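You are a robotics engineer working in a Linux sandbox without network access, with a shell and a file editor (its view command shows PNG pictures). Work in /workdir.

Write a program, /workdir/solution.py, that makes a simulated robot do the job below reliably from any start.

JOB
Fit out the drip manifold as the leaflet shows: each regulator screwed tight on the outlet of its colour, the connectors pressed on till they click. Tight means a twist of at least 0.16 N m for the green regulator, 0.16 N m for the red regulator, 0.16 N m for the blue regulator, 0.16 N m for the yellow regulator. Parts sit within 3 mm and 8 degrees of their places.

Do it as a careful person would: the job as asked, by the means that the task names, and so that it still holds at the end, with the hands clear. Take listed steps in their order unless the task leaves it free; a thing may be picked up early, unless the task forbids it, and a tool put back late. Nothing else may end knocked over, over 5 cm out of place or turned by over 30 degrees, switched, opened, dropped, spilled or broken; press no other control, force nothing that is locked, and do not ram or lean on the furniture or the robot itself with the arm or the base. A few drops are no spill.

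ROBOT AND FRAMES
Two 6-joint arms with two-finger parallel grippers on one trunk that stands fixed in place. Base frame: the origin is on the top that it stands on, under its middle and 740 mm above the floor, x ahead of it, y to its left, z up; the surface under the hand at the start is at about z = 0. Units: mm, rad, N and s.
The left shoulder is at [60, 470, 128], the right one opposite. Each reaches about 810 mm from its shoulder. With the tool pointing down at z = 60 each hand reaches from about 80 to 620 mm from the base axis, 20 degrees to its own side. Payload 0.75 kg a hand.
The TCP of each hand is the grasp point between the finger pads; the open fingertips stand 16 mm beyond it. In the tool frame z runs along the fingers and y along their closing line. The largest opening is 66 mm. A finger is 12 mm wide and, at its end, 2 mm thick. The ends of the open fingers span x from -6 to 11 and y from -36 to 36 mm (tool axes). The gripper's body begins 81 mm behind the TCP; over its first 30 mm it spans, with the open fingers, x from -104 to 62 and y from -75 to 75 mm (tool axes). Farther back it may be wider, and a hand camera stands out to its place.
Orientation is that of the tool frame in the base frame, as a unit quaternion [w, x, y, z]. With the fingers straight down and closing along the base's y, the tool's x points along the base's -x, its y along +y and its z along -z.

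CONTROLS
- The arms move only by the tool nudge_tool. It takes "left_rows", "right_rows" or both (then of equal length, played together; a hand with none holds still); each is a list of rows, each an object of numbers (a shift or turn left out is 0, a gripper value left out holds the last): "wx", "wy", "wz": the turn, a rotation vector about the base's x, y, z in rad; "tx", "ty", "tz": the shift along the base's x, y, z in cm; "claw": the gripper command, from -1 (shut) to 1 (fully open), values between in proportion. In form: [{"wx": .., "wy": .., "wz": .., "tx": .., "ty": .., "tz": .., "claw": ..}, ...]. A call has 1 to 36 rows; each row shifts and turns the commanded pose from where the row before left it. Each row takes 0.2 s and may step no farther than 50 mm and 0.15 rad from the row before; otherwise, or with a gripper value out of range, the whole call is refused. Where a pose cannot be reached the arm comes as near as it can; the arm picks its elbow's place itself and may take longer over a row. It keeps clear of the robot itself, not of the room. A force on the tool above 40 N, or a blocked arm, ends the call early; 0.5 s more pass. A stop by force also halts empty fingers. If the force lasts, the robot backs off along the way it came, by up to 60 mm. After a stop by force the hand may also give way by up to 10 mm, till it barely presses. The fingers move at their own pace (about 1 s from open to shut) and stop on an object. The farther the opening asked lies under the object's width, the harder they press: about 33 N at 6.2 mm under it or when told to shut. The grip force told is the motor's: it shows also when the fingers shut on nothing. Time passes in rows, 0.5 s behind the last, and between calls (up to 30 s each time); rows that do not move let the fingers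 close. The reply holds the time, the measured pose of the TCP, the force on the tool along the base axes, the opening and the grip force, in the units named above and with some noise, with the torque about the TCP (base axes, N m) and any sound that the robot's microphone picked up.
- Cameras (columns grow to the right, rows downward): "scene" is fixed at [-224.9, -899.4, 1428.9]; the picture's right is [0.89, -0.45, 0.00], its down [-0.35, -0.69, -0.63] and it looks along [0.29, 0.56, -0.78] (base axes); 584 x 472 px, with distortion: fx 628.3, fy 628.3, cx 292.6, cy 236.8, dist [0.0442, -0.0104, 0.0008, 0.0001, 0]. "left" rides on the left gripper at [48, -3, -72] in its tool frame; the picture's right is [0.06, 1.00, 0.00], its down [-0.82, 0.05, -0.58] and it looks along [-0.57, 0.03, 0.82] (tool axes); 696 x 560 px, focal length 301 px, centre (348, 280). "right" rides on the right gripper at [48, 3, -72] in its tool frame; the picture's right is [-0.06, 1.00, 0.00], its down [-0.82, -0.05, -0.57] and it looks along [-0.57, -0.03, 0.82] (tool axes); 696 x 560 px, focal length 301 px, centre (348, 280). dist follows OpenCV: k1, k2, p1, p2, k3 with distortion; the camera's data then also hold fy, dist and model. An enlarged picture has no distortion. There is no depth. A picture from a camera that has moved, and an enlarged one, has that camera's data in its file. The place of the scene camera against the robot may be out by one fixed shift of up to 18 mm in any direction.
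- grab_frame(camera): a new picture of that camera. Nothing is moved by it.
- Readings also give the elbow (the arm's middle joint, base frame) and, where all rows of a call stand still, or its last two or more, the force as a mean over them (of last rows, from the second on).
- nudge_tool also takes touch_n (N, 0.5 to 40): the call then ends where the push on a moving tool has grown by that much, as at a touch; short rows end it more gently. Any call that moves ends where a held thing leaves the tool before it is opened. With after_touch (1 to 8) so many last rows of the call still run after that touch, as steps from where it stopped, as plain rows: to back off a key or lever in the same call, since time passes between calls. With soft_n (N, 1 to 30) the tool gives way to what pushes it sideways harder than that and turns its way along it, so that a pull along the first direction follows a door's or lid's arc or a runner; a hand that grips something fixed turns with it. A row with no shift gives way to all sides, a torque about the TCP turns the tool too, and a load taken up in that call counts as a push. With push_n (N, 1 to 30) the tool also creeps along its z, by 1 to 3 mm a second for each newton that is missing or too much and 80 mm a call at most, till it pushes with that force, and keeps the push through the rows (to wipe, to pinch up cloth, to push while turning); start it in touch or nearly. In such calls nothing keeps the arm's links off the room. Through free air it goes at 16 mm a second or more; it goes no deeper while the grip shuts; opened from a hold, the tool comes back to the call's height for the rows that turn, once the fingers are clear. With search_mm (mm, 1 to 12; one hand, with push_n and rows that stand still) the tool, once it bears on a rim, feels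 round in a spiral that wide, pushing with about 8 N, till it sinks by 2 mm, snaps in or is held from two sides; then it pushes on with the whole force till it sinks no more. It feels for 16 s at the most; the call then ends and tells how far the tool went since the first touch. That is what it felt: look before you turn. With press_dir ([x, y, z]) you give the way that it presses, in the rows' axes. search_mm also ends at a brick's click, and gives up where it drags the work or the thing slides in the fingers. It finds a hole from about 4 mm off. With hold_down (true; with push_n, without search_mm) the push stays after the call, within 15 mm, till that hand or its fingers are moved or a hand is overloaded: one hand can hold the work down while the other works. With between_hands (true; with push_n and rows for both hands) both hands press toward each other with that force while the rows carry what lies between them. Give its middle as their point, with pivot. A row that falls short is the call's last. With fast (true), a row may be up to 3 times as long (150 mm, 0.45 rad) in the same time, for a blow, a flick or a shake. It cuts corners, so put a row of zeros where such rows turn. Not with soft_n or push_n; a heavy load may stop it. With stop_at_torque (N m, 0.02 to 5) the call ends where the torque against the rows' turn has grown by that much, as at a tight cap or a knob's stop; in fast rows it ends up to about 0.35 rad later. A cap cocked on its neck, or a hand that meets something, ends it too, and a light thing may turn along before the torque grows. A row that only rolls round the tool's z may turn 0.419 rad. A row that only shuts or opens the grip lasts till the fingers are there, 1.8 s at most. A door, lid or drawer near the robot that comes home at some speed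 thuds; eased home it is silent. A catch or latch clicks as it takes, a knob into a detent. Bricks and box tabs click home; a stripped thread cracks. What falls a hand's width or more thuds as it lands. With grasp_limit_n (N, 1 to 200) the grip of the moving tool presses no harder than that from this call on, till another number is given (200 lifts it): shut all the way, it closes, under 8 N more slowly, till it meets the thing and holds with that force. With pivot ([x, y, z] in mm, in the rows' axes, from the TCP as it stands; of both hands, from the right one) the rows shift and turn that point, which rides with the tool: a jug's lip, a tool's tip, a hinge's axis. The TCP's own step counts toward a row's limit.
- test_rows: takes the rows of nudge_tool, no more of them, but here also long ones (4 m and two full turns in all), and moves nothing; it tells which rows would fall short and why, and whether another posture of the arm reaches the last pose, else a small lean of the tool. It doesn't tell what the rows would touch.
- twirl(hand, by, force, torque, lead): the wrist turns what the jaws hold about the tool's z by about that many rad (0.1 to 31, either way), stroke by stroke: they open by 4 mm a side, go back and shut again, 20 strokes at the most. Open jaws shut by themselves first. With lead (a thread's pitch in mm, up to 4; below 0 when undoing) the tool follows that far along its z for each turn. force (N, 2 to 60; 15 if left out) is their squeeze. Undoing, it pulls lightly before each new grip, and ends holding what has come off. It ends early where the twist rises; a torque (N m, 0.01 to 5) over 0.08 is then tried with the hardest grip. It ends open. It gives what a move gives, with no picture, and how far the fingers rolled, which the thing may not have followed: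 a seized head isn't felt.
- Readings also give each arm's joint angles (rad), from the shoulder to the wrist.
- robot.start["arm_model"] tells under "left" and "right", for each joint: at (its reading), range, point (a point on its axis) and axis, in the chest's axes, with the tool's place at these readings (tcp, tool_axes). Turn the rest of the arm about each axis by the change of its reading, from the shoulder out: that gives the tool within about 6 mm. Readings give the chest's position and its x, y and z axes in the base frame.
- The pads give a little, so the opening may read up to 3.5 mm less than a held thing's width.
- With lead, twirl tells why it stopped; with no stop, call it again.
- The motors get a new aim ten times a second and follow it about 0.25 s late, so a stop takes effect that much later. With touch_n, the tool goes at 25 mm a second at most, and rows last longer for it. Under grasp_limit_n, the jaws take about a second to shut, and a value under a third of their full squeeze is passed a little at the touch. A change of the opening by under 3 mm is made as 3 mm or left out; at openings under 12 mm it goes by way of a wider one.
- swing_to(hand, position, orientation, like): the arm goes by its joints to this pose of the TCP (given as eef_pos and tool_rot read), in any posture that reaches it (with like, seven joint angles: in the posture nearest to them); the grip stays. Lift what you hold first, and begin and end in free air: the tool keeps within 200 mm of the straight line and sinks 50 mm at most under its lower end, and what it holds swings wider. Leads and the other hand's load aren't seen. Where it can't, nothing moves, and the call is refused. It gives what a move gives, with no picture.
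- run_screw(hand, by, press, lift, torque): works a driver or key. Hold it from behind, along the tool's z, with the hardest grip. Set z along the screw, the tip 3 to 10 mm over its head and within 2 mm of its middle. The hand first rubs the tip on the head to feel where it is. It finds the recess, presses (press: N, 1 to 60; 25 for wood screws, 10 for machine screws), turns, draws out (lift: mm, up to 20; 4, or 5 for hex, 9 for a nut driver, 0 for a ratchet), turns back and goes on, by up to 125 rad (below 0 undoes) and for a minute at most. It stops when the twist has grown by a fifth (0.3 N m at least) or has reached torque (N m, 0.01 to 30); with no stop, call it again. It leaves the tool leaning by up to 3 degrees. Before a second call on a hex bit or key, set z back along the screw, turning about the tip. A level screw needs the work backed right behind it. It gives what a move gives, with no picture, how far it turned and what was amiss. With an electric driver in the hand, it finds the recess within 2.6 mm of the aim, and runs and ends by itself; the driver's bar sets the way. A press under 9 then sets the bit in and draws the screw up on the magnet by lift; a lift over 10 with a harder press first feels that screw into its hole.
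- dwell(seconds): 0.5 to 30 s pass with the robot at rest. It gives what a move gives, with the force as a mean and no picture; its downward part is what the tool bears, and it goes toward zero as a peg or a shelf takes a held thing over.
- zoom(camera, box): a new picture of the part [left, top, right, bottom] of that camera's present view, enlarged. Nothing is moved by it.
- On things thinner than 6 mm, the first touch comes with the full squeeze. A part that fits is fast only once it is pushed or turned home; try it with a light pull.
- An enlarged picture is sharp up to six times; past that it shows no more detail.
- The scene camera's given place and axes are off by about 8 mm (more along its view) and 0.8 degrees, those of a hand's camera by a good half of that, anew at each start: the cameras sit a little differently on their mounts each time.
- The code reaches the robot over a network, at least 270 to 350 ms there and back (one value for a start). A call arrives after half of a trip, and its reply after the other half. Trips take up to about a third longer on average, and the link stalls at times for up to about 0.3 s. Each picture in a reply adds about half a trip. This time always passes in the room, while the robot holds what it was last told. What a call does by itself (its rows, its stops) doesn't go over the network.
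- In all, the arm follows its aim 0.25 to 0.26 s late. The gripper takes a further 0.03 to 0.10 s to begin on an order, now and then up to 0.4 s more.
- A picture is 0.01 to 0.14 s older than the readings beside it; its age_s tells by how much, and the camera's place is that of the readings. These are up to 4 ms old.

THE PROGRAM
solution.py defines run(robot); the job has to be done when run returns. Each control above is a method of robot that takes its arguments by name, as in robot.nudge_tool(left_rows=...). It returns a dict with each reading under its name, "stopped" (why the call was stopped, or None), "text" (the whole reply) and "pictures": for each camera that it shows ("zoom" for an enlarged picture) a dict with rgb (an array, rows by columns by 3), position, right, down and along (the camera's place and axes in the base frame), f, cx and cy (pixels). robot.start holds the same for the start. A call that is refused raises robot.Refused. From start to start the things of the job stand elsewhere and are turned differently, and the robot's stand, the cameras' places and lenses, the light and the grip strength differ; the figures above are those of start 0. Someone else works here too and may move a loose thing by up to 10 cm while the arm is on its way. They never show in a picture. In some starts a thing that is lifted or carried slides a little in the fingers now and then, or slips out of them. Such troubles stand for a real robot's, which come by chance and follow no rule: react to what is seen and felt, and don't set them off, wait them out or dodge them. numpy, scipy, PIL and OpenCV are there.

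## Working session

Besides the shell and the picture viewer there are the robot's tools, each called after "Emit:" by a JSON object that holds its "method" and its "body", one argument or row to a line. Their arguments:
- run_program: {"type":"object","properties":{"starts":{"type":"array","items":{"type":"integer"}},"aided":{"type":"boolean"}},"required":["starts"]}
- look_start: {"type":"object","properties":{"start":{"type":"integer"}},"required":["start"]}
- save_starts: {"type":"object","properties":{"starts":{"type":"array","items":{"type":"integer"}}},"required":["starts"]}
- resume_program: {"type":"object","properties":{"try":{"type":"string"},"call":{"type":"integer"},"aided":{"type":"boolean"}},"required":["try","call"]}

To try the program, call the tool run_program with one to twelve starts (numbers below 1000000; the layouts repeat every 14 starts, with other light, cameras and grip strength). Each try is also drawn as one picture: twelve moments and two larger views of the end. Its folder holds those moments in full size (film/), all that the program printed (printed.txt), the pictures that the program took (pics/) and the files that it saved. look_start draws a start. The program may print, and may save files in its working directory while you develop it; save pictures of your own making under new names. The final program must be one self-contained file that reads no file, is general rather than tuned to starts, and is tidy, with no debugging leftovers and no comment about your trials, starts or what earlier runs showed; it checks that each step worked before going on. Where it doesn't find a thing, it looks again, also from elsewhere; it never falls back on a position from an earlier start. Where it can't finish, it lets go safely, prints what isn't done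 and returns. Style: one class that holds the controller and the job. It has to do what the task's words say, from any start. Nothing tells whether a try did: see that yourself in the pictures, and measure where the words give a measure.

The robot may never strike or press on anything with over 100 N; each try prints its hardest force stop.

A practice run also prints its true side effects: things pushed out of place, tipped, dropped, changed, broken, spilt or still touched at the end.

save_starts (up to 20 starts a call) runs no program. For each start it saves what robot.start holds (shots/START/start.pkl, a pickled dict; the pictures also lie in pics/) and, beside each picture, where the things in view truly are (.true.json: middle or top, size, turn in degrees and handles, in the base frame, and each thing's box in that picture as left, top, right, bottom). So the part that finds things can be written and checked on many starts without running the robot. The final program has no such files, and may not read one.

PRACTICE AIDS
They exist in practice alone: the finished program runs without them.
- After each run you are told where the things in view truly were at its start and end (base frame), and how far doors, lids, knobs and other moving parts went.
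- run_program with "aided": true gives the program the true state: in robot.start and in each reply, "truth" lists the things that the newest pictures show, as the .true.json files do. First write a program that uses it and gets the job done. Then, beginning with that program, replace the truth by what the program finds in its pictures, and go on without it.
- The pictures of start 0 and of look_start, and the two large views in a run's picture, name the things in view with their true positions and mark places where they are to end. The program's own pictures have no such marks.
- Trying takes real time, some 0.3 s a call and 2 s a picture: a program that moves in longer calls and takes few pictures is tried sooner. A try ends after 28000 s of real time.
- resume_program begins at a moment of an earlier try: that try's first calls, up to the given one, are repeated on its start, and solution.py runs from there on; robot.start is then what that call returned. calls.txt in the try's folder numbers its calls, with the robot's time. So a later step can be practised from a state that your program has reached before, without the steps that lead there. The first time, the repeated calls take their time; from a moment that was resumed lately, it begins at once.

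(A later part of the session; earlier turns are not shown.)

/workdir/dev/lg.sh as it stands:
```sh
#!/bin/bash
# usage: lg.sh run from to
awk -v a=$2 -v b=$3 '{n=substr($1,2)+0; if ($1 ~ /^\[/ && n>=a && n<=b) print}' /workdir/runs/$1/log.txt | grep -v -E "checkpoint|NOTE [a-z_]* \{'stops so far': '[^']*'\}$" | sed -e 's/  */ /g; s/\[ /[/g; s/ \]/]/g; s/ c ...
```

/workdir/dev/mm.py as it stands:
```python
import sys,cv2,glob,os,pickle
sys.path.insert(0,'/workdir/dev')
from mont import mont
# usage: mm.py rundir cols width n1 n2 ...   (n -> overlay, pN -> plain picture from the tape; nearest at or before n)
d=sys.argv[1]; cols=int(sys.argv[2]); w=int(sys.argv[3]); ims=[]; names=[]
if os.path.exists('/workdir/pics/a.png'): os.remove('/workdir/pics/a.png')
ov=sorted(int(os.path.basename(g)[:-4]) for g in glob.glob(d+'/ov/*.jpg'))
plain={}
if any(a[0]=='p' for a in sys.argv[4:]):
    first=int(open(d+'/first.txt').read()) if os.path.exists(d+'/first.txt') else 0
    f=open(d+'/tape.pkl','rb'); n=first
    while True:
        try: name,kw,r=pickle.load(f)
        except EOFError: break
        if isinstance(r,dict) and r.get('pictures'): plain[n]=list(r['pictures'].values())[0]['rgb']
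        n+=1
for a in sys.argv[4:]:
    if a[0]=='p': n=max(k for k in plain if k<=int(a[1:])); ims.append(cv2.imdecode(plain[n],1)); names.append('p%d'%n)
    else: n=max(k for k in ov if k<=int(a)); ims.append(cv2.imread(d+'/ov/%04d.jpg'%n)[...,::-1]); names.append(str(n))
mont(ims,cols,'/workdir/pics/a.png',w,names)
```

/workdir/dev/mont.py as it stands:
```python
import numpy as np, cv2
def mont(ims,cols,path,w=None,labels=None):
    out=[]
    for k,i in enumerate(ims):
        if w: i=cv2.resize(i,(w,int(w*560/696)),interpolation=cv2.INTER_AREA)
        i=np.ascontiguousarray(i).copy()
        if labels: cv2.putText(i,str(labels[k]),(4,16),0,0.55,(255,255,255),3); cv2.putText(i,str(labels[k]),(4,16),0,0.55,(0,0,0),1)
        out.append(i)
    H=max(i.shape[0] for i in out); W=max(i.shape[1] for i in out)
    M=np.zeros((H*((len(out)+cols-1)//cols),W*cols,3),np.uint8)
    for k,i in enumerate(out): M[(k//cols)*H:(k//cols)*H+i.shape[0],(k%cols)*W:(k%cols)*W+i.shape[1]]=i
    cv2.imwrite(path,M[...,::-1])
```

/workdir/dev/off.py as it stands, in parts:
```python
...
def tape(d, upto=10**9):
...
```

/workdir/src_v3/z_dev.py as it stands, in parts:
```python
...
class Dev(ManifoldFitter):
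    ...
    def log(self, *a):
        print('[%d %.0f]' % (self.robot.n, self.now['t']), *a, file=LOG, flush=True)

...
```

```bash
cd /workdir; bash dev/lg.sh 013_start14 700 775 210
```

```text
[700 1194] glide r [-0.35 5.67 -14.37] -> [-1.4 -2.93 -4.13] [-0.41 0.21 -0.04] F [0.4, 1.3, 2.8] 
[701 1194] fit right man1.00 fin0.95
[701 1194] try regulator yellow 0.76 [142.88 0.24 0.46]
[702 1196] glide r [-1.48 -2.78 -6.17] -> [-0.63 0.26 0.36] [-0.02 0.11 -0.09] F [0.1, 0.9, 2.1] 
[703 1197] glide r [-0.63 0.26 -3.56] -> [-0.12 0.3 -0.79] [-0.15 0.19 -0.06] F [0.1, 0.1, 0.9] 
[704 1199] glide r [-0.12 0.3 -12.] -> [1.46 -0.25 -0.24] [0.22 -0.27 -0.08] F [0.2, 0.1, 1.1] 
[705 1200] glide r [1.46 -0.25 -12.] -> [0.95 -0.72 0.18] [0.15 -0.39 -0.] F [0.3, 0.6, 1.7] 
[706 1202] glide r [0.95 -0.72 -11.2] -> [-0.26 0.76 0.56] [-0.22 0.14 -0.12] F [0.1, 1.0, 2.0] 
[707 1203] glide r [-0.26 0.76 -3.17] -> [-0.05 1.82 2.77] [0.54 -0.03 0.22] F [-0.2, -4.7, 0.7] 
[708 1204] glide r [-0.05 1.82 -0.8] -> [-0.39 0.47 0.34] [0.27 0.14 0.23] F [-0.7, -1.1, 1.3] 
[709 1206] glide r [-0.39 0.47 -2.36] -> [-0.24 -2.05 -2.18] [-0.58 0.18 -0.18] F [0.1, -0.4, 1.5] 
[710 1206] glide r [-0.24 -2.05 -2.18] -> [-0.23 -0.29 0.12] [-0.29 0.02 -0.21] F [0.8, 0.9, 1.4] 
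[711 1208] grip r 0 -> 32.3 23.2
[711 1208] picked right [-0.54 0. 45.78] [0.03 -0.06]
[711 1208] MOUNT right 3 [280.85 -86.14 69.]
[712 1212] glide r [0. 0. 171.72] -> [-0.37 -3.2 11.26] [1.08 -0.31 0.06] F [-0.4, -2.5, -3.2] 
[713 1214] glide r [137.24 -88.81 1.26] -> [-0.87 -1.45 -1.92] [0.23 0.19 -0.11] F [3.4, 5.1, 1.6] 
[714 1215] glide r [-0.87 -1.45 -28.11] -> [1.3 0.52 -0.69] [-0.12 0.19 -0.06] F [3.0, 5.1, 0.6] 
[715 1215] fit right col0.45 reg0.70 con1.00 man0.89 man0.88
[715 1215] try regulator yellow 0.78 [277.57 -85.37 136.24]
[715 1215] hold [0.67 -0.12 46.57] [-0.34 0.19] gap 32.3 0.78
[716 1218] glide r [3.14 -1.28 -15.62] -> [0.85 0.51 -1.91] [0.09 -0.19 0.09] F [2.8, 5.0, 0.7] 
[717 1218] fit right col0.74 reg0.66 man0.89 man0.90
[717 1218] try regulator yellow 0.78 [279.99 -87.26 122.51]
[717 1218] hold [0.67 -0.13 46.6] [-0.36 0.19] gap 32.3 0.78
[718 1220] glide r [0.83 0.79 -7.] -> [0.14 0.38 -1.33] [-0.32 0.1 0.28] F [1.7, 3.9, 0.0] 
[719 1221] glide r [0.14 0.38 -4.73] -> [-0.68 0.75 -1.65] [-0.32 0.23 0.07] F [0.9, 2.8, 0.4] 
[720 1222] glide r [-0.68 0.75 -3.5] -> [-0.98 0.23 -3.25] [-0.44 0.34 0.08] F [-0.5, -0.3, 0.0] 
[721 1224] glide r [-0.98 0.23 -3.4] -> [0.1 0.56 -0.58] [-0.09 0.02 -0.25] F [-0.5, -1.3, -0.3] 
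[722 1225] glide r [0.1 0.56 -5.] -> [-0.52 -0.18 -1.63] [0.14 -0.1 -0.23] F [-0.1, 0.9, 1.5] 
[723 1226] glide r [-0.52 -0.18 -5.] -> [0.13 0.98 1.05] [0.14 -0.1 -0.06] F [0.2, -0.1, 1.8] 
[724 1228] glide r [0.13 0.98 -5.] -> [-0.16 0.04 -0.87] [-0.2 0.1 0.44] F [0.6, 1.6, 1.8] 
[725 1229] glide r [-0.16 0.04 -5.] -> [0.84 -1.05 0.19] [-0.2 0.1 0.24] F [-0.2, 0.1, 1.7] 
[726 1230] glide r [0.84 -1.05 -5.] -> [1.29 -0.33 -0.75] [-0.08 -0.09 -0.3] F [-0.3, 0.0, 0.7] 
[727 1232] glide r [1.29 -0.33 -4.19] -> [0.38 -0.75 -1.55] [-0.07 0.02 -0.28] F [-1.1, -0.7, 4.7] 
[728 1233] glide r [0.38 -0.75 -1.55] -> [0.39 -0.83 -1.59] [-0.08 0.13 -0.28] F [-1.1, 1.0, 11.5] 
[728 1233] lowered 1.088653523561085 [0.28 -0.89 -16.09]
[729 1234] NOTE {} stopped in row 3 (right hand): the force on the tool changed by as much as was asked; the 
[729 1234] nudge r {'touch_n': 3} roll 1.01>1.01 moved [-0.04 -0.04 -0.08] tilt [0.71 0.39] F [-0.4, -0.5, -2.5] T 0.0 gap 32.3
[730 1235] grip r 48 -> 48.3 0.0
[731 1241] nudge r {} roll 1.01>-2.19 moved [1.13 0.15 -0.3] tilt [0.11 -0.42] F [0.5, 0.5, -0.2] T 0.02 gap 48.3
[732 1241] fit right reg0.11 man0.31 man0.13 fin0.97
[732 1241] try regulator yellow 0.75 [276.63 -85.78 84.91]
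[732 1241] stroke [4.84 6.41 1.58] 0.75 miss [-6.8 2.29 -0.9] [0.24 -0.19]
[733 1243] glide r [-6.61 2.14 0.] -> [-2.26 -0.14 0.33] [0.18 0.3 -0.22] F [0.7, 0.8, 0.6] 
[734 1244] glide r [-2.26 -0.14 0.] -> [-0.49 -0.35 1.45] [0.3 0.15 0.13] F [2.6, 2.3, 0.8] 
[735 1247] grip r 0 -> 32.7 9.3
[736 1249] NOTE {} stopped in row 5 (right hand): the torque grew by the amount asked; the commanded pose is 
[736 1249] nudge r {'stop_at_torque': 0.1} roll -2.17>-1.57 moved [-0.31 3.18 0.26] tilt [0.15 0.45] F [0.4, -0.3, 0.6] T -0.05 gap 32.7
[737 1250] grip r 0 -> 32.3 31.5
[738 1259] nudge r {'stop_at_torque': 0.25} roll -1.57>-0.58 moved [4.37 1.66 -0.05] tilt [1.18 0.56] F [5.1, 5.6, 0.4] T 0.05 gap 32.3
[739 1260] grip r 48 -> 48.3 0.1
[740 1264] nudge r {} roll -0.58>-2.21 moved [-1.82 0.73 -1.22] tilt [-0.46 0.35] F [0.1, -0.2, -0.9] T -0.01 gap 48.3
[741 1264] fit right reg0.10 man0.34 man0.17 fin1.00
[741 1264] try regulator yellow 0.82 [275.21 -87.13 84.66]
[741 1264] stroke [6.33 6.16 1.97] 0.82 miss [-0.28 -5.52 2.89] [-0.46 0.35]
[742 1266] glide r [-0.66 -5.23 0.] -> [0.47 -1.33 3.32] [0.35 -0.65 0.01] F [2.1, 6.1, -0.1] 
[743 1267] glide r [0.47 -1.33 6.21] -> [-0.69 0.9 2.42] [0.43 -0.08 -0.02] F [1.7, 2.2, -2.0] 
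[744 1268] glide r [-0.69 0.9 0.] -> [-1.28 0.51 -1.93] [-0.04 0.11 0.32] F [3.0, 4.9, 0.0] 
[745 1270] glide r [-1.28 0.51 0.] -> [-0.74 0.32 -0.08] [-0.16 0.1 0.2] F [2.8, 3.8, -0.4] 
[746 1272] grip r 0 -> 32.7 8.7
[747 1280] nudge r {'stop_at_torque': 0.1} roll -2.21>1.79 moved [2.97 -3.19 2.23] tilt [0.31 -1.5] F [1.4, -1.5, -3.4] T 0.08 gap 32.7
[748 1281] grip r 48 -> 47.9 0.0
[749 1288] nudge r {} roll 1.80>-2.19 moved [-1.72 2.45 -2.49] tilt [0.4 0.29] F [1.7, 2.8, 0.7] T -0.02 gap 47.9
[750 1288] fit right reg0.06 man0.21 man0.14 fin0.99
[750 1288] try regulator yellow 0.64 [273.68 -88.45 84.01]
[750 1288] stroke [8.11 5.51 3.34] 0.64 miss [-0.42 -2.71 -0.26] [0.4 0.3]
[751 1290] glide r [-0.09 -2.46 0.] -> [-0.9 -0.26 0.13] [-0.28 0.11 -0.57] F [2.7, 5.2, -0.7] 
[752 1292] grip r 0 -> 32.7 8.4
[753 1301] nudge r {'stop_at_torque': 0.1} roll -2.21>1.79 moved [2.7 0.6 2.62] tilt [0.03 -1.] F [3.2, 5.5, -3.6] T 0.07 gap 33.1
[754 1302] grip r 48 -> 47.9 0.0
[755 1309] nudge r {} roll 1.79>-2.19 moved [-2.46 0.24 -2.39] tilt [-0.03 -0.07] F [1.0, 3.1, -0.1] T -0.01 gap 47.9
[756 1309] fit right col0.42 reg0.08 man0.22 man0.15 fin0.99
[756 1309] try regulator yellow 0.65 [273.56 -88.5 82.25]
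[756 1309] stroke [5.65 3.75 3.58] 0.65 miss [-1.12 -0.1 -2.38] [0.04 0.01]
[757 1312] grip r 0 -> 32.7 8.0
[758 1321] nudge r {'stop_at_torque': 0.1} roll -2.20>1.79 moved [1.95 -0.08 1.83] tilt [-0.03 -0.89] F [1.8, 0.4, -2.2] T 0.04 gap 33.1
[759 1322] grip r 48 -> 47.9 0.1
[760 1329] nudge r {} roll 1.80>-2.20 moved [-0.86 2.22 -2.87] tilt [-0.06 0.] F [1.5, 1.8, -1.7] T 0.01 gap 47.9
[761 1329] fit right reg0.12 man0.28 man0.12 fin0.98
[761 1329] try regulator yellow 0.69 [272.7 -89.01 80.7]
[761 1329] stroke [6.56 2.2 3.53] 0.69 miss [-1.66 -0.76 -4.01] [-0.07 0.]
[762 1331] glide r [-1.71 -0.76 -4.01] -> [-1.29 0.23 -1.43] [0. -0.04 -0.09] F [2.5, 4.5, 0.9] 
[763 1332] glide r [-1.29 0.23 0.] -> [-1. 0.62 0.63] [0. -0.04 -0.08] F [3.2, 3.6, 0.5] 
[764 1334] grip r 0 -> 32.7 8.0
[765 1342] nudge r {'stop_at_torque': 0.1} roll -2.20>1.80 moved [2.13 0.09 1.81] tilt [0.23 -0.76] F [4.0, 2.1, -2.6] T 0.06 gap 33.1
[766 1343] grip r 48 -> 47.9 0.1
[767 1350] nudge r {} roll 1.81>-2.20 moved [-0.51 1.71 -3.28] tilt [0.03 0.12] F [0.1, 0.7, -1.4] T 0.03 gap 47.9
[768 1350] fit right col0.29 reg0.12 man0.30 man0.13 fin0.98
[768 1350] try regulator yellow 0.68 [271.35 -90.02 79.52]
[768 1350] stroke [8.04 1.02 3.11] 0.68 miss [-0.86 -0.86 -0.74] [0.03 0.12]
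[769 1352] glide r [-0.84 -0.77 0.] -> [-0.96 -0.59 -0.32] [-0.12 0.04 0.01] F [1.0, 3.3, -0.2] 
[770 1352] glide r [-0.96 -0.59 0.] -> [-0.86 -0.42 -0.1] [-0.12 0.04 0.] F [2.5, 4.7, 0.3] 
[771 1355] grip r 0 -> 32.7 8.1
[772 1365] nudge r {'stop_at_torque': 0.1} roll -2.20>1.80 moved [1.48 0.08 2.4] tilt [0.33 -1.17] F [3.6, 2.8, -7.9] T 0.05 gap 33.1
[773 1366] grip r 48 -> 47.9 0.1
[774 1372] nudge r {} roll 1.80>-2.19 moved [-1.95 1.16 -2.6] tilt [-0.09 -0.] F [1.8, 2.8, -0.5] T 0.0 gap 47.9
[775 1372] fit right col0.25 reg0.10 man0.23 man0.05 fin0.99
[775 1372] try regulator yellow 0.77 [269.97 -90.89 78.7]
[775 1372] stroke [9.55 0.2 3.37] 0.77 miss [0.64 -0.92 -1.75] [-0.09 -0.01]
```

```bash
cd /workdir; python3 dev/mm.py runs/013_start14 2 700 717 732 741 775 >/dev/null; ls runs/013_start14 | head -30; cat runs/013_start14/printed.txt | tail -20
```

```text
calls.txt
film
film.png
log.txt
mishap_1009.ck
mishap_1051.ck
mishap_1052.ck
mishap_1053.ck
mishap_1054.ck
mishap_1055.ck
mishap_1056.ck
mishap_1081.ck
mishap_1094.ck
mishap_1127.ck
mishap_1185.ck
mishap_1245.ck
mishap_1258.ck
mishap_1304.ck
mishap_1310.ck
mishap_1337.ck
mishap_1352.ck
mishap_1365.ck
mishap_137.ck
mishap_1378.ck
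mishap_1391.ck
mishap_1405.ck
mishap_1419.ck
mishap_1434.ck
mishap_1447.ck
mishap_1460.ck
Not done: the yellow outlet, from its regulator on: the part for it isn't to be found.
Not done: the green outlet, from its regulator on: the regulator doesn't go onto its outlet.
Not done: the blue outlet, from its connector on: the fingers don't get down to the connector.
Not done: the red outlet, from its connector on: the fingers don't get down to the connector.
fitted 10
```

View /workdir/pics/a.png

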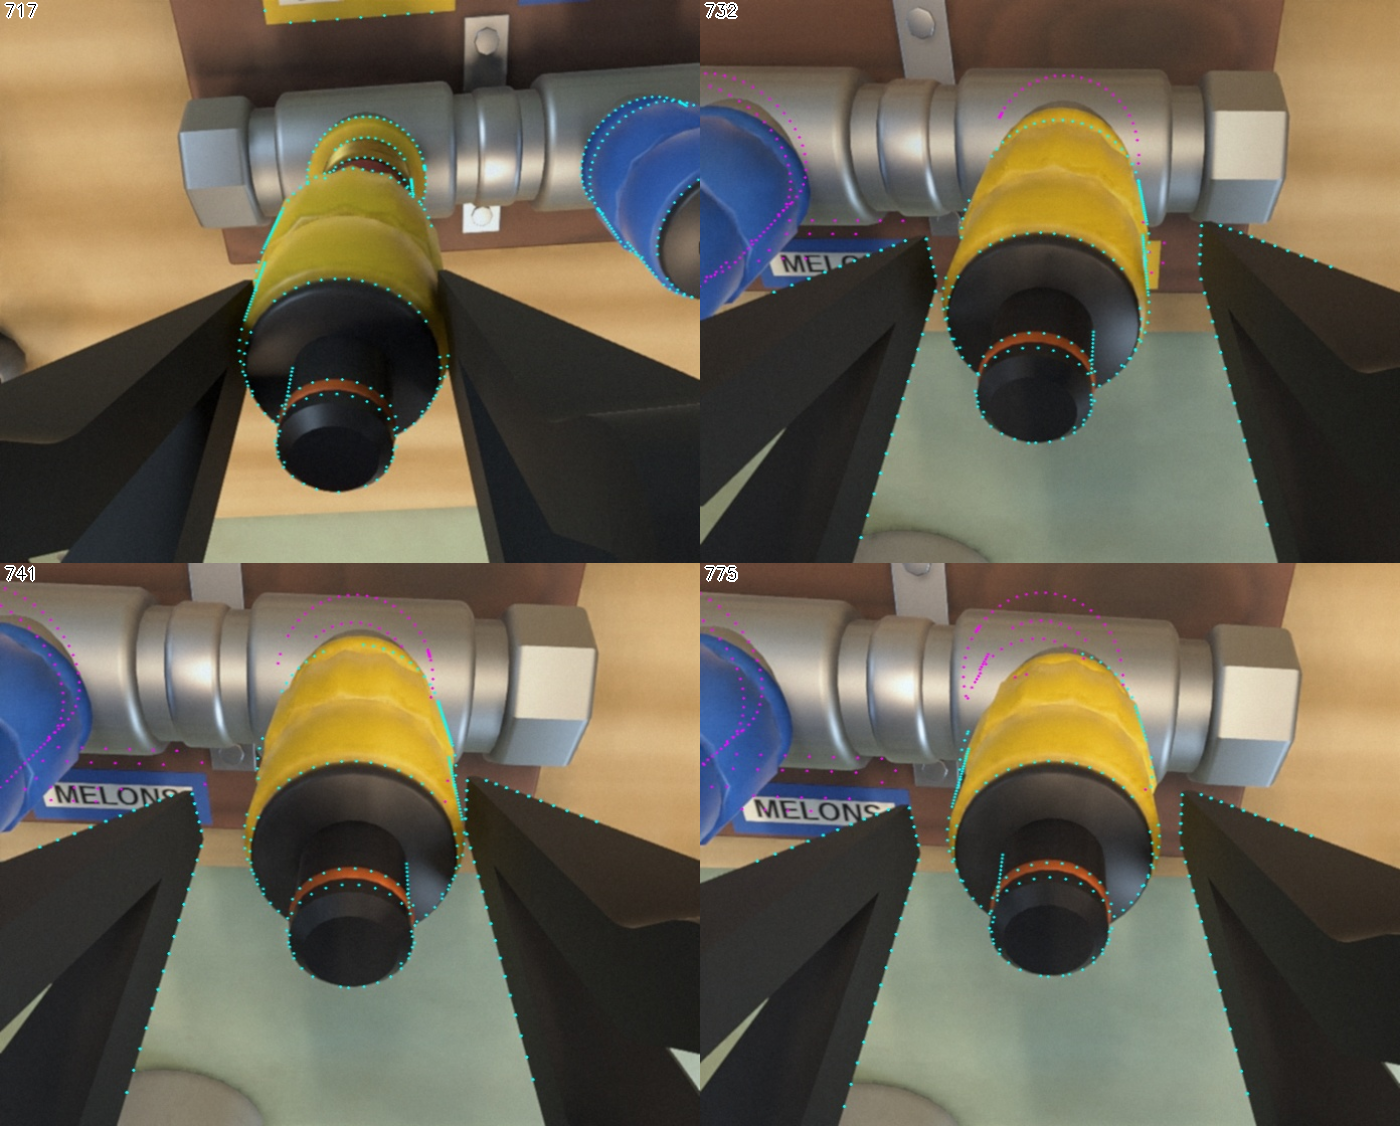

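```bash
cd /workdir; cat > /tmp/st.py <<'E'
import re,glob,numpy as np
for s in (15,17,19,21,22,23,16,18,20,14):
    L=open('/workdir/runs/013_start%d/log.txt'%s).read().split('\n')
    mode='';out={}
    for i,l in enumerate(L):
        m=re.match(r'\[(\d+) \d+\] +(.*)',l)
        if not m: continue
        n,t=int(m[1]),m[2]
        if t.startswith('PICK'): mode='pick'; kind=t.split()[1]
        if t.startswith('MOUNT'): mode='mount'
        if t.startswith('SET DOWN'): mode='down'
        if t.startswith('SEARCH'): mode='search'
        if t.startswith('lowered'): mode='after'
        if t.startswith('fit ') and mode in('mount','after'):
            v=[float(x[3:]) for x in t.split()[2:-2] if not x.startswith('fin')]
            if s==14 and n>730: continue
            out.setdefault((mode,kind),[]).append((np.mean(v) if v else -1,max(v) if v else -1,n))
    print(s,' '.join('%s/%s %.2f/%.2f(%d)'%(k[0][0],k[1][:3],min(v)[0],min(x[1] for x in v),min(v)[2]) for k,v in out.items()))
E
python3 /tmp/st.py
```

```text
15 m/str 0.90/0.93(195) a/str 0.92/0.94(89) m/col 0.90/0.95(382) a/col 0.96/0.99(310) m/reg 0.80/0.90(632) a/reg 0.73/0.85(652) m/con 0.75/0.81(789) a/con 0.78/0.89(1045)
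17 m/str 0.91/0.94(62) a/str 0.93/0.99(78) m/col 0.92/0.96(274) a/col 0.96/1.00(230) m/reg 0.74/0.96(618) a/reg 0.55/0.81(661) m/con 0.69/0.84(783) a/con 0.73/0.88(892)
19 m/str 0.88/0.91(222) a/str 0.92/0.94(114) m/col 0.92/0.96(254) a/col 0.95/1.00(352) m/reg 0.79/0.89(696) a/reg 0.74/0.83(644) m/con 0.70/0.81(933) a/con 0.75/0.82(945)
21 m/str 0.92/0.93(178) a/str 0.93/1.00(155) m/col 0.92/0.99(269) a/col 0.97/0.99(310) m/reg 0.65/0.85(718) a/reg 0.71/0.87(545) m/con 0.69/0.82(854) a/con 0.76/0.90(874)
22 m/str 0.87/0.90(182) a/str 0.89/0.93(196) m/col 0.88/0.93(300) a/col 0.92/0.95(424) m/reg 0.78/0.87(733) a/reg 0.68/0.88(789) m/con 0.73/0.79(975) a/con 0.77/0.85(957)
23 m/str 0.90/0.93(173) a/str 0.94/1.00(156) m/col 0.92/0.97(381) a/col 0.95/1.00(395) m/reg 0.72/0.92(715) a/reg 0.76/0.87(730) m/con 0.76/0.85(821) a/con 0.78/0.90(934)
16 m/str 0.90/0.94(200) a/str 0.92/0.97(90) m/col 0.90/0.96(234) a/col 0.95/1.00(247) m/reg 0.79/0.91(715) a/reg 0.71/0.82(693) m/con 0.75/0.80(786) a/con 0.82/0.89(802)
18 m/str 0.91/0.92(109) a/str 0.95/1.00(213) m/col 0.92/0.96(286) a/col 0.96/0.97(417) m/reg 0.58/0.84(717) a/reg 0.74/0.85(731) m/con 0.75/0.81(822) a/con 0.80/0.89(833)
20 m/str 0.91/0.93(78) a/str 0.93/0.98(118) m/col 0.85/0.93(320) a/col 0.94/0.97(334) m/reg 0.75/0.91(595) a/reg 0.71/0.83(610) m/con 0.70/0.85(920) a/con 0.72/0.85(936)
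14 m/str 0.89/0.91(313) a/str 0.91/0.94(92) m/col 0.88/0.96(440) a/col 0.95/0.98(452) m/reg 0.71/0.90(526) a/reg 0.72/0.79(587)
```

```bash
cd /workdir; grep -n "push_n" -A5 runs/013_start20/log.txt | cut -c1-260 | sed -e 's/  */ /g' | head -60; python3 - <<'E'
exec(open('/workdir/dev/off.py').read())
T=tape('013_start20')
ns=[n for n,(a,k,r) in T.items() if 'push_n' in k]
for n in ns[:4]:
    for m in range(n-1,n+3):
        a,k,r=T[m]
        if a=='nudge_tool':
            h='left' if 'left_rows' in k else 'right'
            print(m,r[h+'_eef_pos'],r[h+'_contact_force'],r[h+'_finger_gap'],r.get('heard'),(r['stopped'] or '')[:200])
    print(T[n][2]['text'][:700])
E
```

```text
1186:[768 1344] nudge r {'push_n': 26, 'press_dir': [-0.0, -0.0, -1.0]} roll 1.05>1.06 moved [ 0.13 -0.25 -4.86] tilt [0.65 1.85] F [-3.8, -6.3, 28.1] T 0.03 gap 25.5
1187-[769 1346] grip r 50 -> 47.8 0.0
1188-[770 1348] glide r [ 0. 0. 61.64] -> [-0.7 7.12 24.53] [ 3.59 -1.83 0.23] F [-3.9, -7.4, -3.3] 
1189-[771 1349] glide r [-0.7 7.12 17.53] -> [-3.6 -0.79 7.51] [ 0.61 -0.36 0.34] F [-1.7, -3.2, -2.9] 
1190-[772 1349] fit right reg0.77 reg0.56 reg0.85 man0.79 man0.83 man0.78 fin1.00 cpu 0.18
1191-[772 1349] try connector dark 0.86 [272.45 -17.95 130.02]
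--
1278:[835 1443] nudge l {'push_n': 26, 'press_dir': [-0.0, -0.0, -1.0]} roll -1.08>-1.08 moved [-0.1 0.44 -5.55] tilt [ 1.14 -1.6 ] F [-2.7, 3.6, 28.4] T 0.01 gap 25.5
1279-[836 1444] NOTE {} stopped in row 1 (left hand): the force on the tool passed its limit at 40 N (the readings
1280-[836 1444] grip l 50 -> 44.4 0.1
1281-[837 1446] NOTE {'heard': 'pop'} 
1282-[837 1446] glide l [ 0. 0. 67.43] -> [-0.72 -0.71 -6.16] [ 0.45 0.47 -0.05] F [-2.8, 5.4, -3.6] 
1283-[838 1446] fit left reg0.78 reg0.58 reg0.87 con0.88 man0.90 man0.81 man0.81 fin0.80 cpu 0.28
--
1326:[867 1490] nudge r {'push_n': 26, 'press_dir': [-0.0, -0.0, -1.0]} roll 0.97>0.97 moved [-0.05 0.28 -4.84] tilt [0.41 0.95] F [-2.5, -5.0, 29.4] T -0.03 gap 25.5
1327-[868 1491] grip r 50 -> 49.5 0.0
1328-[869 1493] glide r [ 0. 0. 75.82] -> [ 0.41 -0.22 9.39] [ 0.9 -0.58 -0.11] F [-2.7, -3.5, -2.9] 
1329-[870 1493] fit right reg0.72 reg0.67 con0.87 man0.90 man0.84 fin1.00 cpu 0.19
1330-[870 1493] try connector dark 0.81 [272.55 -98.07 128.94]
1331-[870 1493] RESULT connector 3 [0.18 0.44 0.16] 0.81 True
--
1418:[933 1591] nudge l {'push_n': 26, 'press_dir': [-0.0, -0.0, -1.0]} roll -0.99>-0.99 moved [ 0.72 -0.26 -4.88] tilt [ 0.82 -1.01] F [-4.9, 6.4, 28.6] T -0.04 gap 25.5
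1419-[934 1592] grip l 50 -> 49.5 0.1
1420-[935 1594] glide l [ 0. 0. 71.84] -> [-0.29 0.41 13.56] [-1.23 -0.83 -0.13] F [0.7, 0.5, -3.2] 
1421-[936 1594] fit left reg0.79 reg0.72 con0.38 man0.86 man0.85 fin1.00 cpu 0.19
1422-[936 1594] try connector dark 0.87 [274.74 141.44 130.29]
1423-[936 1594] RESULT connector 0 [0.53 1.79 0.81] 0.87 True
767 [289.3, -22.9, 171.6] [0.0, -1.7, 15.2] 25.5 None 
768 [289.5, -23.2, 166.6] [-3.8, -6.3, 28.1] 25.5 snap 
769 [289.4, -14.6, 163.3] [2.3, 7.2, 18.6] 47.8 None 
770 [289.9, -21.4, 200.9] [-3.9, -7.4, -3.3] 49.7 None 
t: 1344.3
left_eef_pos: [237.9, 381.2, 234.4]
left_tool_rot: [0.017, 0.0, 1.0, 0.024]
left_contact_force: [0.3, -0.5, 0.6]
left_mean force: [0.27, -0.43, 0.14]
left_ft_torque: [-0.03, 0.0, -0.01]
left_finger_gap: 58.2
left_finger_force: 0.0
left_joint angles: [0.524, -0.538, 0.0, 2.049, -0.059, 1.623, 0.517]
left_elbow: [-29.0, 521.0, 415.9]
right_eef_pos: [289.5, -23.2, 166.6]
right_tool_rot: [0.031, -0.034, 0.999, -0.022]
right_contact_force: [-3.8, -6.3, 28.1]
right_mean force: [-2.99, -4.6, 23.15]
right_ft_torque: [-0.48, 0.21, 0.03]
right_finger_gap: 25.5
right_finger_force: 33.2
right_joint angles: [1.127, 0.536, 0.0, 1.0, -0.077, 1.616, 1.056]
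right_elbow: [148.1, -284.9, 355.0]
right
834 [286.6, 60.4, 173.5] [-0.3, -1.6, 12.0] 25.5 None 
835 [286.5, 60.8, 167.9] [-2.7, 3.6, 28.4] 25.5 snap 
836 [286.2, 59.7, 159.5] [-0.1, -0.2, -0.7] 44.4 None stopped in row 1 (left hand): the force on the tool passed its limit at 40 N (the readings are from after the stop); the commanded pose is now the measured one
837 [286.8, 60.5, 233.1] [-2.8, 5.4, -3.6] 29.0 pop 
t: 1442.7
left_eef_pos: [286.5, 60.8, 167.9]
left_tool_rot: [0.023, 0.003, 1.0, -0.001]
left_contact_force: [-2.7, 3.6, 28.4]
left_mean force: [-2.11, 1.67, 22.37]
left_ft_torque: [0.47, 0.32, 0.01]
left_finger_gap: 25.5
left_finger_force: 33.0
left_joint angles: [1.082, 0.368, 0.0, 1.265, -0.04, 1.484, 1.079]
left_elbow: [136.9, 325.3, 385.9]
right_eef_pos: [247.1, -387.2, 236.7]
right_tool_rot: [0.009, -0.029, 0.999, -0.027]
right_contact_force: [0.1, -0.2, 0.7]
right_mean force: [0.36, 0.35, -0.11]
right_ft_torque: [-0.04, -0.01, 0.01]
right_finger_gap: 50.6
right_finger_force: 0.1
right_joint angles: [0.469, -0.506, 0.0, 2.021, -0.056, 1.635, 0.408]
right_elbow: [-22.9, -511.7, 418.9]
le
866 [289.7, -104.0, 173.9] [-2.5, -2.9, 11.0] 25.5 None 
867 [289.6, -103.7, 169.0] [-2.5, -5.0, 29.4] 25.5 snap 
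868 [288.9, -104.0, 150.0] [0.7, 0.4, 1.6] 49.5 None 
869 [288.6, -103.5, 216.5] [-2.7, -3.5, -2.9] 49.5 None 
t: 1489.5
left_eef_pos: [234.7, 383.8, 220.2]
left_tool_rot: [0.001, -0.002, 1.0, 0.02]
left_contact_force: [0.3, -0.5, -0.4]
left_mean force: [0.58, -0.09, -0.1]
left_ft_torque: [-0.01, 0.0, 0.0]
left_finger_gap: 29.0
left_finger_force: 30.9
left_joint angles: [0.494, -0.536, 0.0, 2.096, -0.035, 1.6, 0.496]
left_elbow: [-30.0, 518.1, 415.9]
right_eef_pos: [289.6, -103.7, 169.0]
right_tool_rot: [0.026, -0.04, 0.998, -0.029]
right_contact_force: [-2.5, -5.0, 29.4]
right_mean force: [-2.28, -3.7, 24.71]
right_ft_torque: [-0.22, 0.19, -0.03]
right_finger_gap: 25.5
right_finger_force: 32.7
right_joint angles: [1.045, 0.271, 0.0, 1.41, -0.073, 1.482, 0.97]
right_elbow: [129.1, -351.1, 401.0]
righ
932 [286.7, 140.8, 175.8] [-0.8, 1.5, 14.4] 25.5 None 
933 [287.4, 140.5, 170.9] [-4.9, 6.4, 28.6] 25.5 snap 
934 [288.8, 140.7, 155.3] [0.3, -0.4, 2.1] 49.5 None 
935 [289.1, 140.5, 213.6] [0.7, 0.5, -3.2] 49.5 None 
t: 1590.6
left_eef_pos: [287.4, 140.5, 170.9]
left_tool_rot: [0.019, 0.002, 1.0, 0.007]
left_contact_force: [-4.9, 6.4, 28.6]
left_mean force: [-4.17, 4.51, 24.9]
left_ft_torque: [0.35, 0.2, -0.04]
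left_finger_gap: 25.5
left_finger_force: 32.9
left_joint angles: [0.988, 0.143, 0.0, 1.58, -0.04, 1.408, 0.99]
left_elbow: [115.9, 385.0, 416.0]
right_eef_pos: [245.7, -390.1, 238.2]
right_tool_rot: [0.007, -0.032, 0.999, -0.029]
right_contact_force: [0.9, 0.4, 1.0]
right_mean force: [0.3, 0.18, 0.07]
right_ft_torque: [-0.01, 0.0, 0.0]
right_finger_gap: 50.6
right_finger_force: 0.0
right_joint angles: [0.463, -0.511, 0.0, 2.021, -0.058, 1.646, 0.393]
right_elbow: [-25.1, -512.2, 419.2]
left joints
```

```bash
cd /workdir; for s in 14 15 16 17 18 19 20 21 22 23; do echo "== $s"; grep -n -E "left the tool|searched|MISHAP" runs/013_start$s/log.txt | grep -v "isn't to be found" | sed -e 's/  */ /g' | cut -c1-200 | head -24; done
```

```text
== 14
205:[62 80] searched True [ 232.04 -208.18 9. ] [-0. 0. 1.]
318:[137 194] MISHAP the strainer has tipped in the fingers
344:[151 218] MISHAP the strainer isn't where it was
426:[167 243] searched True [136.73 46.46 7.85] [ 0.38 -0.93 -0.01]
1525:[944 1853] MISHAP the regulator doesn't sit on its outlet
1548:[961 1880] NOTE {} stopped in row 6 (right hand): the held thing left the tool; the commanded pose is now the
1549:[961 1880] glide r [ 0. 0. 72.45] -> [-0.61 0.39 11.83] [ 1.25 -0.87 -0.22] F [1.2, 0.7, -2.6] stopped in row 6 (right hand): the held thing left the tool; the commanded pose is now the measured 
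1550:[961 1880] MISHAP stopped in row 6 (right hand): the held thing left the tool
1730:[1009 1962] searched False [275.84 -88.28 84. ] [0. 0. 1.]
1911:[1051 2026] searched False [274.33 -89.47 84. ] [0. 0. 1.]
1966:[1081 2076] MISHAP the regulator doesn't go onto its outlet
1987:[1094 2093] MISHAP the regulator doesn't go onto its outlet
2045:[1127 2146] NOTE {'heard': 'thud'} stopped in row 12 (left hand): the held thing left the tool; the commanded pose is now the
2046:[1127 2146] glide l [ 0. 0. 178.23] -> [-0.02 0.72 3.16] [-0.74 -0.26 0.07] F [-1.4, 5.5, -2.5] stopped in row 12 (left hand): the held thing left the tool; the commanded pose is now the measured
2047:[1127 2146] MISHAP stopped in row 12 (left hand): the held thing left the tool
2085:[1134 2156] searched True [139.98 4.34 20.27] [-0.46 0.89 -0.04]
2158:[1185 2242] NOTE {} stopped in row 9 (left hand): the held thing left the tool; the commanded pose is now the 
2159:[1185 2242] glide l [ 0. 0. 194.58] -> [ 0.21 0.03 88.81] [-1.29 -0.32 0.24] F [0.0, -1.1, -2.5] stopped in row 9 (left hand): the held thing left the tool; the commanded pose is now the measured
2160:[1185 2242] MISHAP stopped in row 9 (left hand): the held thing left the tool
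2183:[1191 2252] searched True [152.66 309.18 18.97] [ 0.09 -1. -0.02]
2262:[1245 2340] MISHAP the regulator doesn't go onto its outlet
2283:[1258 2358] MISHAP the regulator doesn't go onto its outlet
2350:[1304 2430] MISHAP the connector doesn't click
2362:[1310 2439] MISHAP the connector has tipped in the fingers
== 15
176:[62 75] searched True [ 221.49 -221.85 9.01] [-0. -0. 1.]
429:[233 323] MISHAP the collar doesn't go onto its outlet
1199:[783 1382] MISHAP the connector doesn't go onto its outlet
1323:[866 1500] MISHAP the connector doesn't go onto its outlet
1345:[880 1518] MISHAP the connector doesn't go onto its outlet
1548:[1025 1728] MISHAP the connector doesn't go onto its outlet
== 16
207:[61 73] searched True [370.47 263.56 9. ] [ 0. -0. 1.]
618:[354 494] NOTE {} stopped in row 9 (right hand): the held thing left the tool; the commanded pose is now the
619:[354 494] glide r [ 0. 0. 127.05] -> [ 0.33 0.29 30.26] [ 0.76 -1.1 0.22] F [1.3, 0.0, -2.3] stopped in row 9 (right hand): the held thing left the tool; the commanded pose is now the measured one
620:[354 494] MISHAP stopped in row 9 (right hand): the held thing left the tool
660:[367 511] searched True [ 432.85 -221.27 9.01] [-0. 0. 1.]
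== 17
1177:[778 1350] MISHAP the connector doesn't go onto its outlet
== 18
238:[93 125] searched True [ 428.28 -266.65 9. ] [ 0. -0. 1.]
1360:[879 1536] NOTE {'heard': 'thud'} stopped in row 7 (right hand): the held thing left the tool; the commanded pose is now the
1361:[879 1536] glide r [-225.44 328.91 1.22] -> [-117.38 172.86 -7.62] [ 0.93 1.19 -15.99] F [-0.7, -1.8, -1.6] stopped in row 7 (right hand): the held thing left the tool; the commanded pose is now 
1362:[879 1536] MISHAP stopped in row 7 (right hand): the held thing left the tool
1453:[887 1547] searched True [ 268.35 -139.65 122.59] [-0.14 0.04 0.99]
1470:[900 1572] MISHAP the fingers don't hold the connector
1516:[906 1580] searched True [ 267.99 -140.89 120.79] [-0.16 -0.01 0.99]
1533:[919 1604] MISHAP the fingers don't hold the connector
1613:[928 1617] searched True [ 266.59 -138.73 124.17] [-0.04 0.01 1. ]
1632:[943 1644] MISHAP the fingers don't hold the connector
1742:[955 1664] searched True [ 273.99 -138.01 129.9 ] [-0. 0.01 1. ]
1760:[969 1687] MISHAP the fingers don't hold the connector
1858:[978 1701] searched True [ 270.49 -142.19 122.42] [-0.16 0.09 0.98]
1875:[991 1726] MISHAP the fingers don't hold the connector
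1921:[997 1734] searched True [ 268.89 -141.69 120.61] [-0.17 -0.01 0.99]
1939:[1011 1758] MISHAP the fingers don't hold the connector
2031:[1020 1772] searched True [ 267.45 -139.3 123.88] [-0.04 0.01 1. ]
2049:[1034 1798] MISHAP the fingers don't hold the connector
2135:[1043 1811] searched True [ 271.37 -142.57 122.67] [-0.16 0.09 0.98]
2153:[1057 1836] MISHAP the fingers don't hold the connector
2199:[1063 1843] searched True [ 269.63 -141.81 120.77] [-0.16 -0.01 0.99]
2217:[1077 1868] MISHAP the fingers don't hold the connector
2300:[1087 1883] searched True [ 268.32 -139.3 123.73] [-0.05 0.01 1. ]
2319:[1102 1909] MISHAP the fingers don't hold the connector
== 19
452:[87 135] searched True [ 427.5 -288.47 9.03] [ 0. -0. 1.]
== 20
195:[62 79] searched True [ 430.86 -219.22 9.01] [-0. 0. 1.]
== 21
193:[65 75] searched True [361.73 220.51 9. ] [ 0. -0. 1.]
== 22
286:[68 87] searched True [286.46 218.35 9. ] [ 0. -0. 1.]
347:[108 151] searched True [ 427.6 -266.16 9. ] [-0. 0. 1.]
1578:[983 1679] MISHAP the connector doesn't go onto its outlet
== 23
178:[65 84] searched True [271.08 222.57 9.01] [-0. -0. 1.]
```

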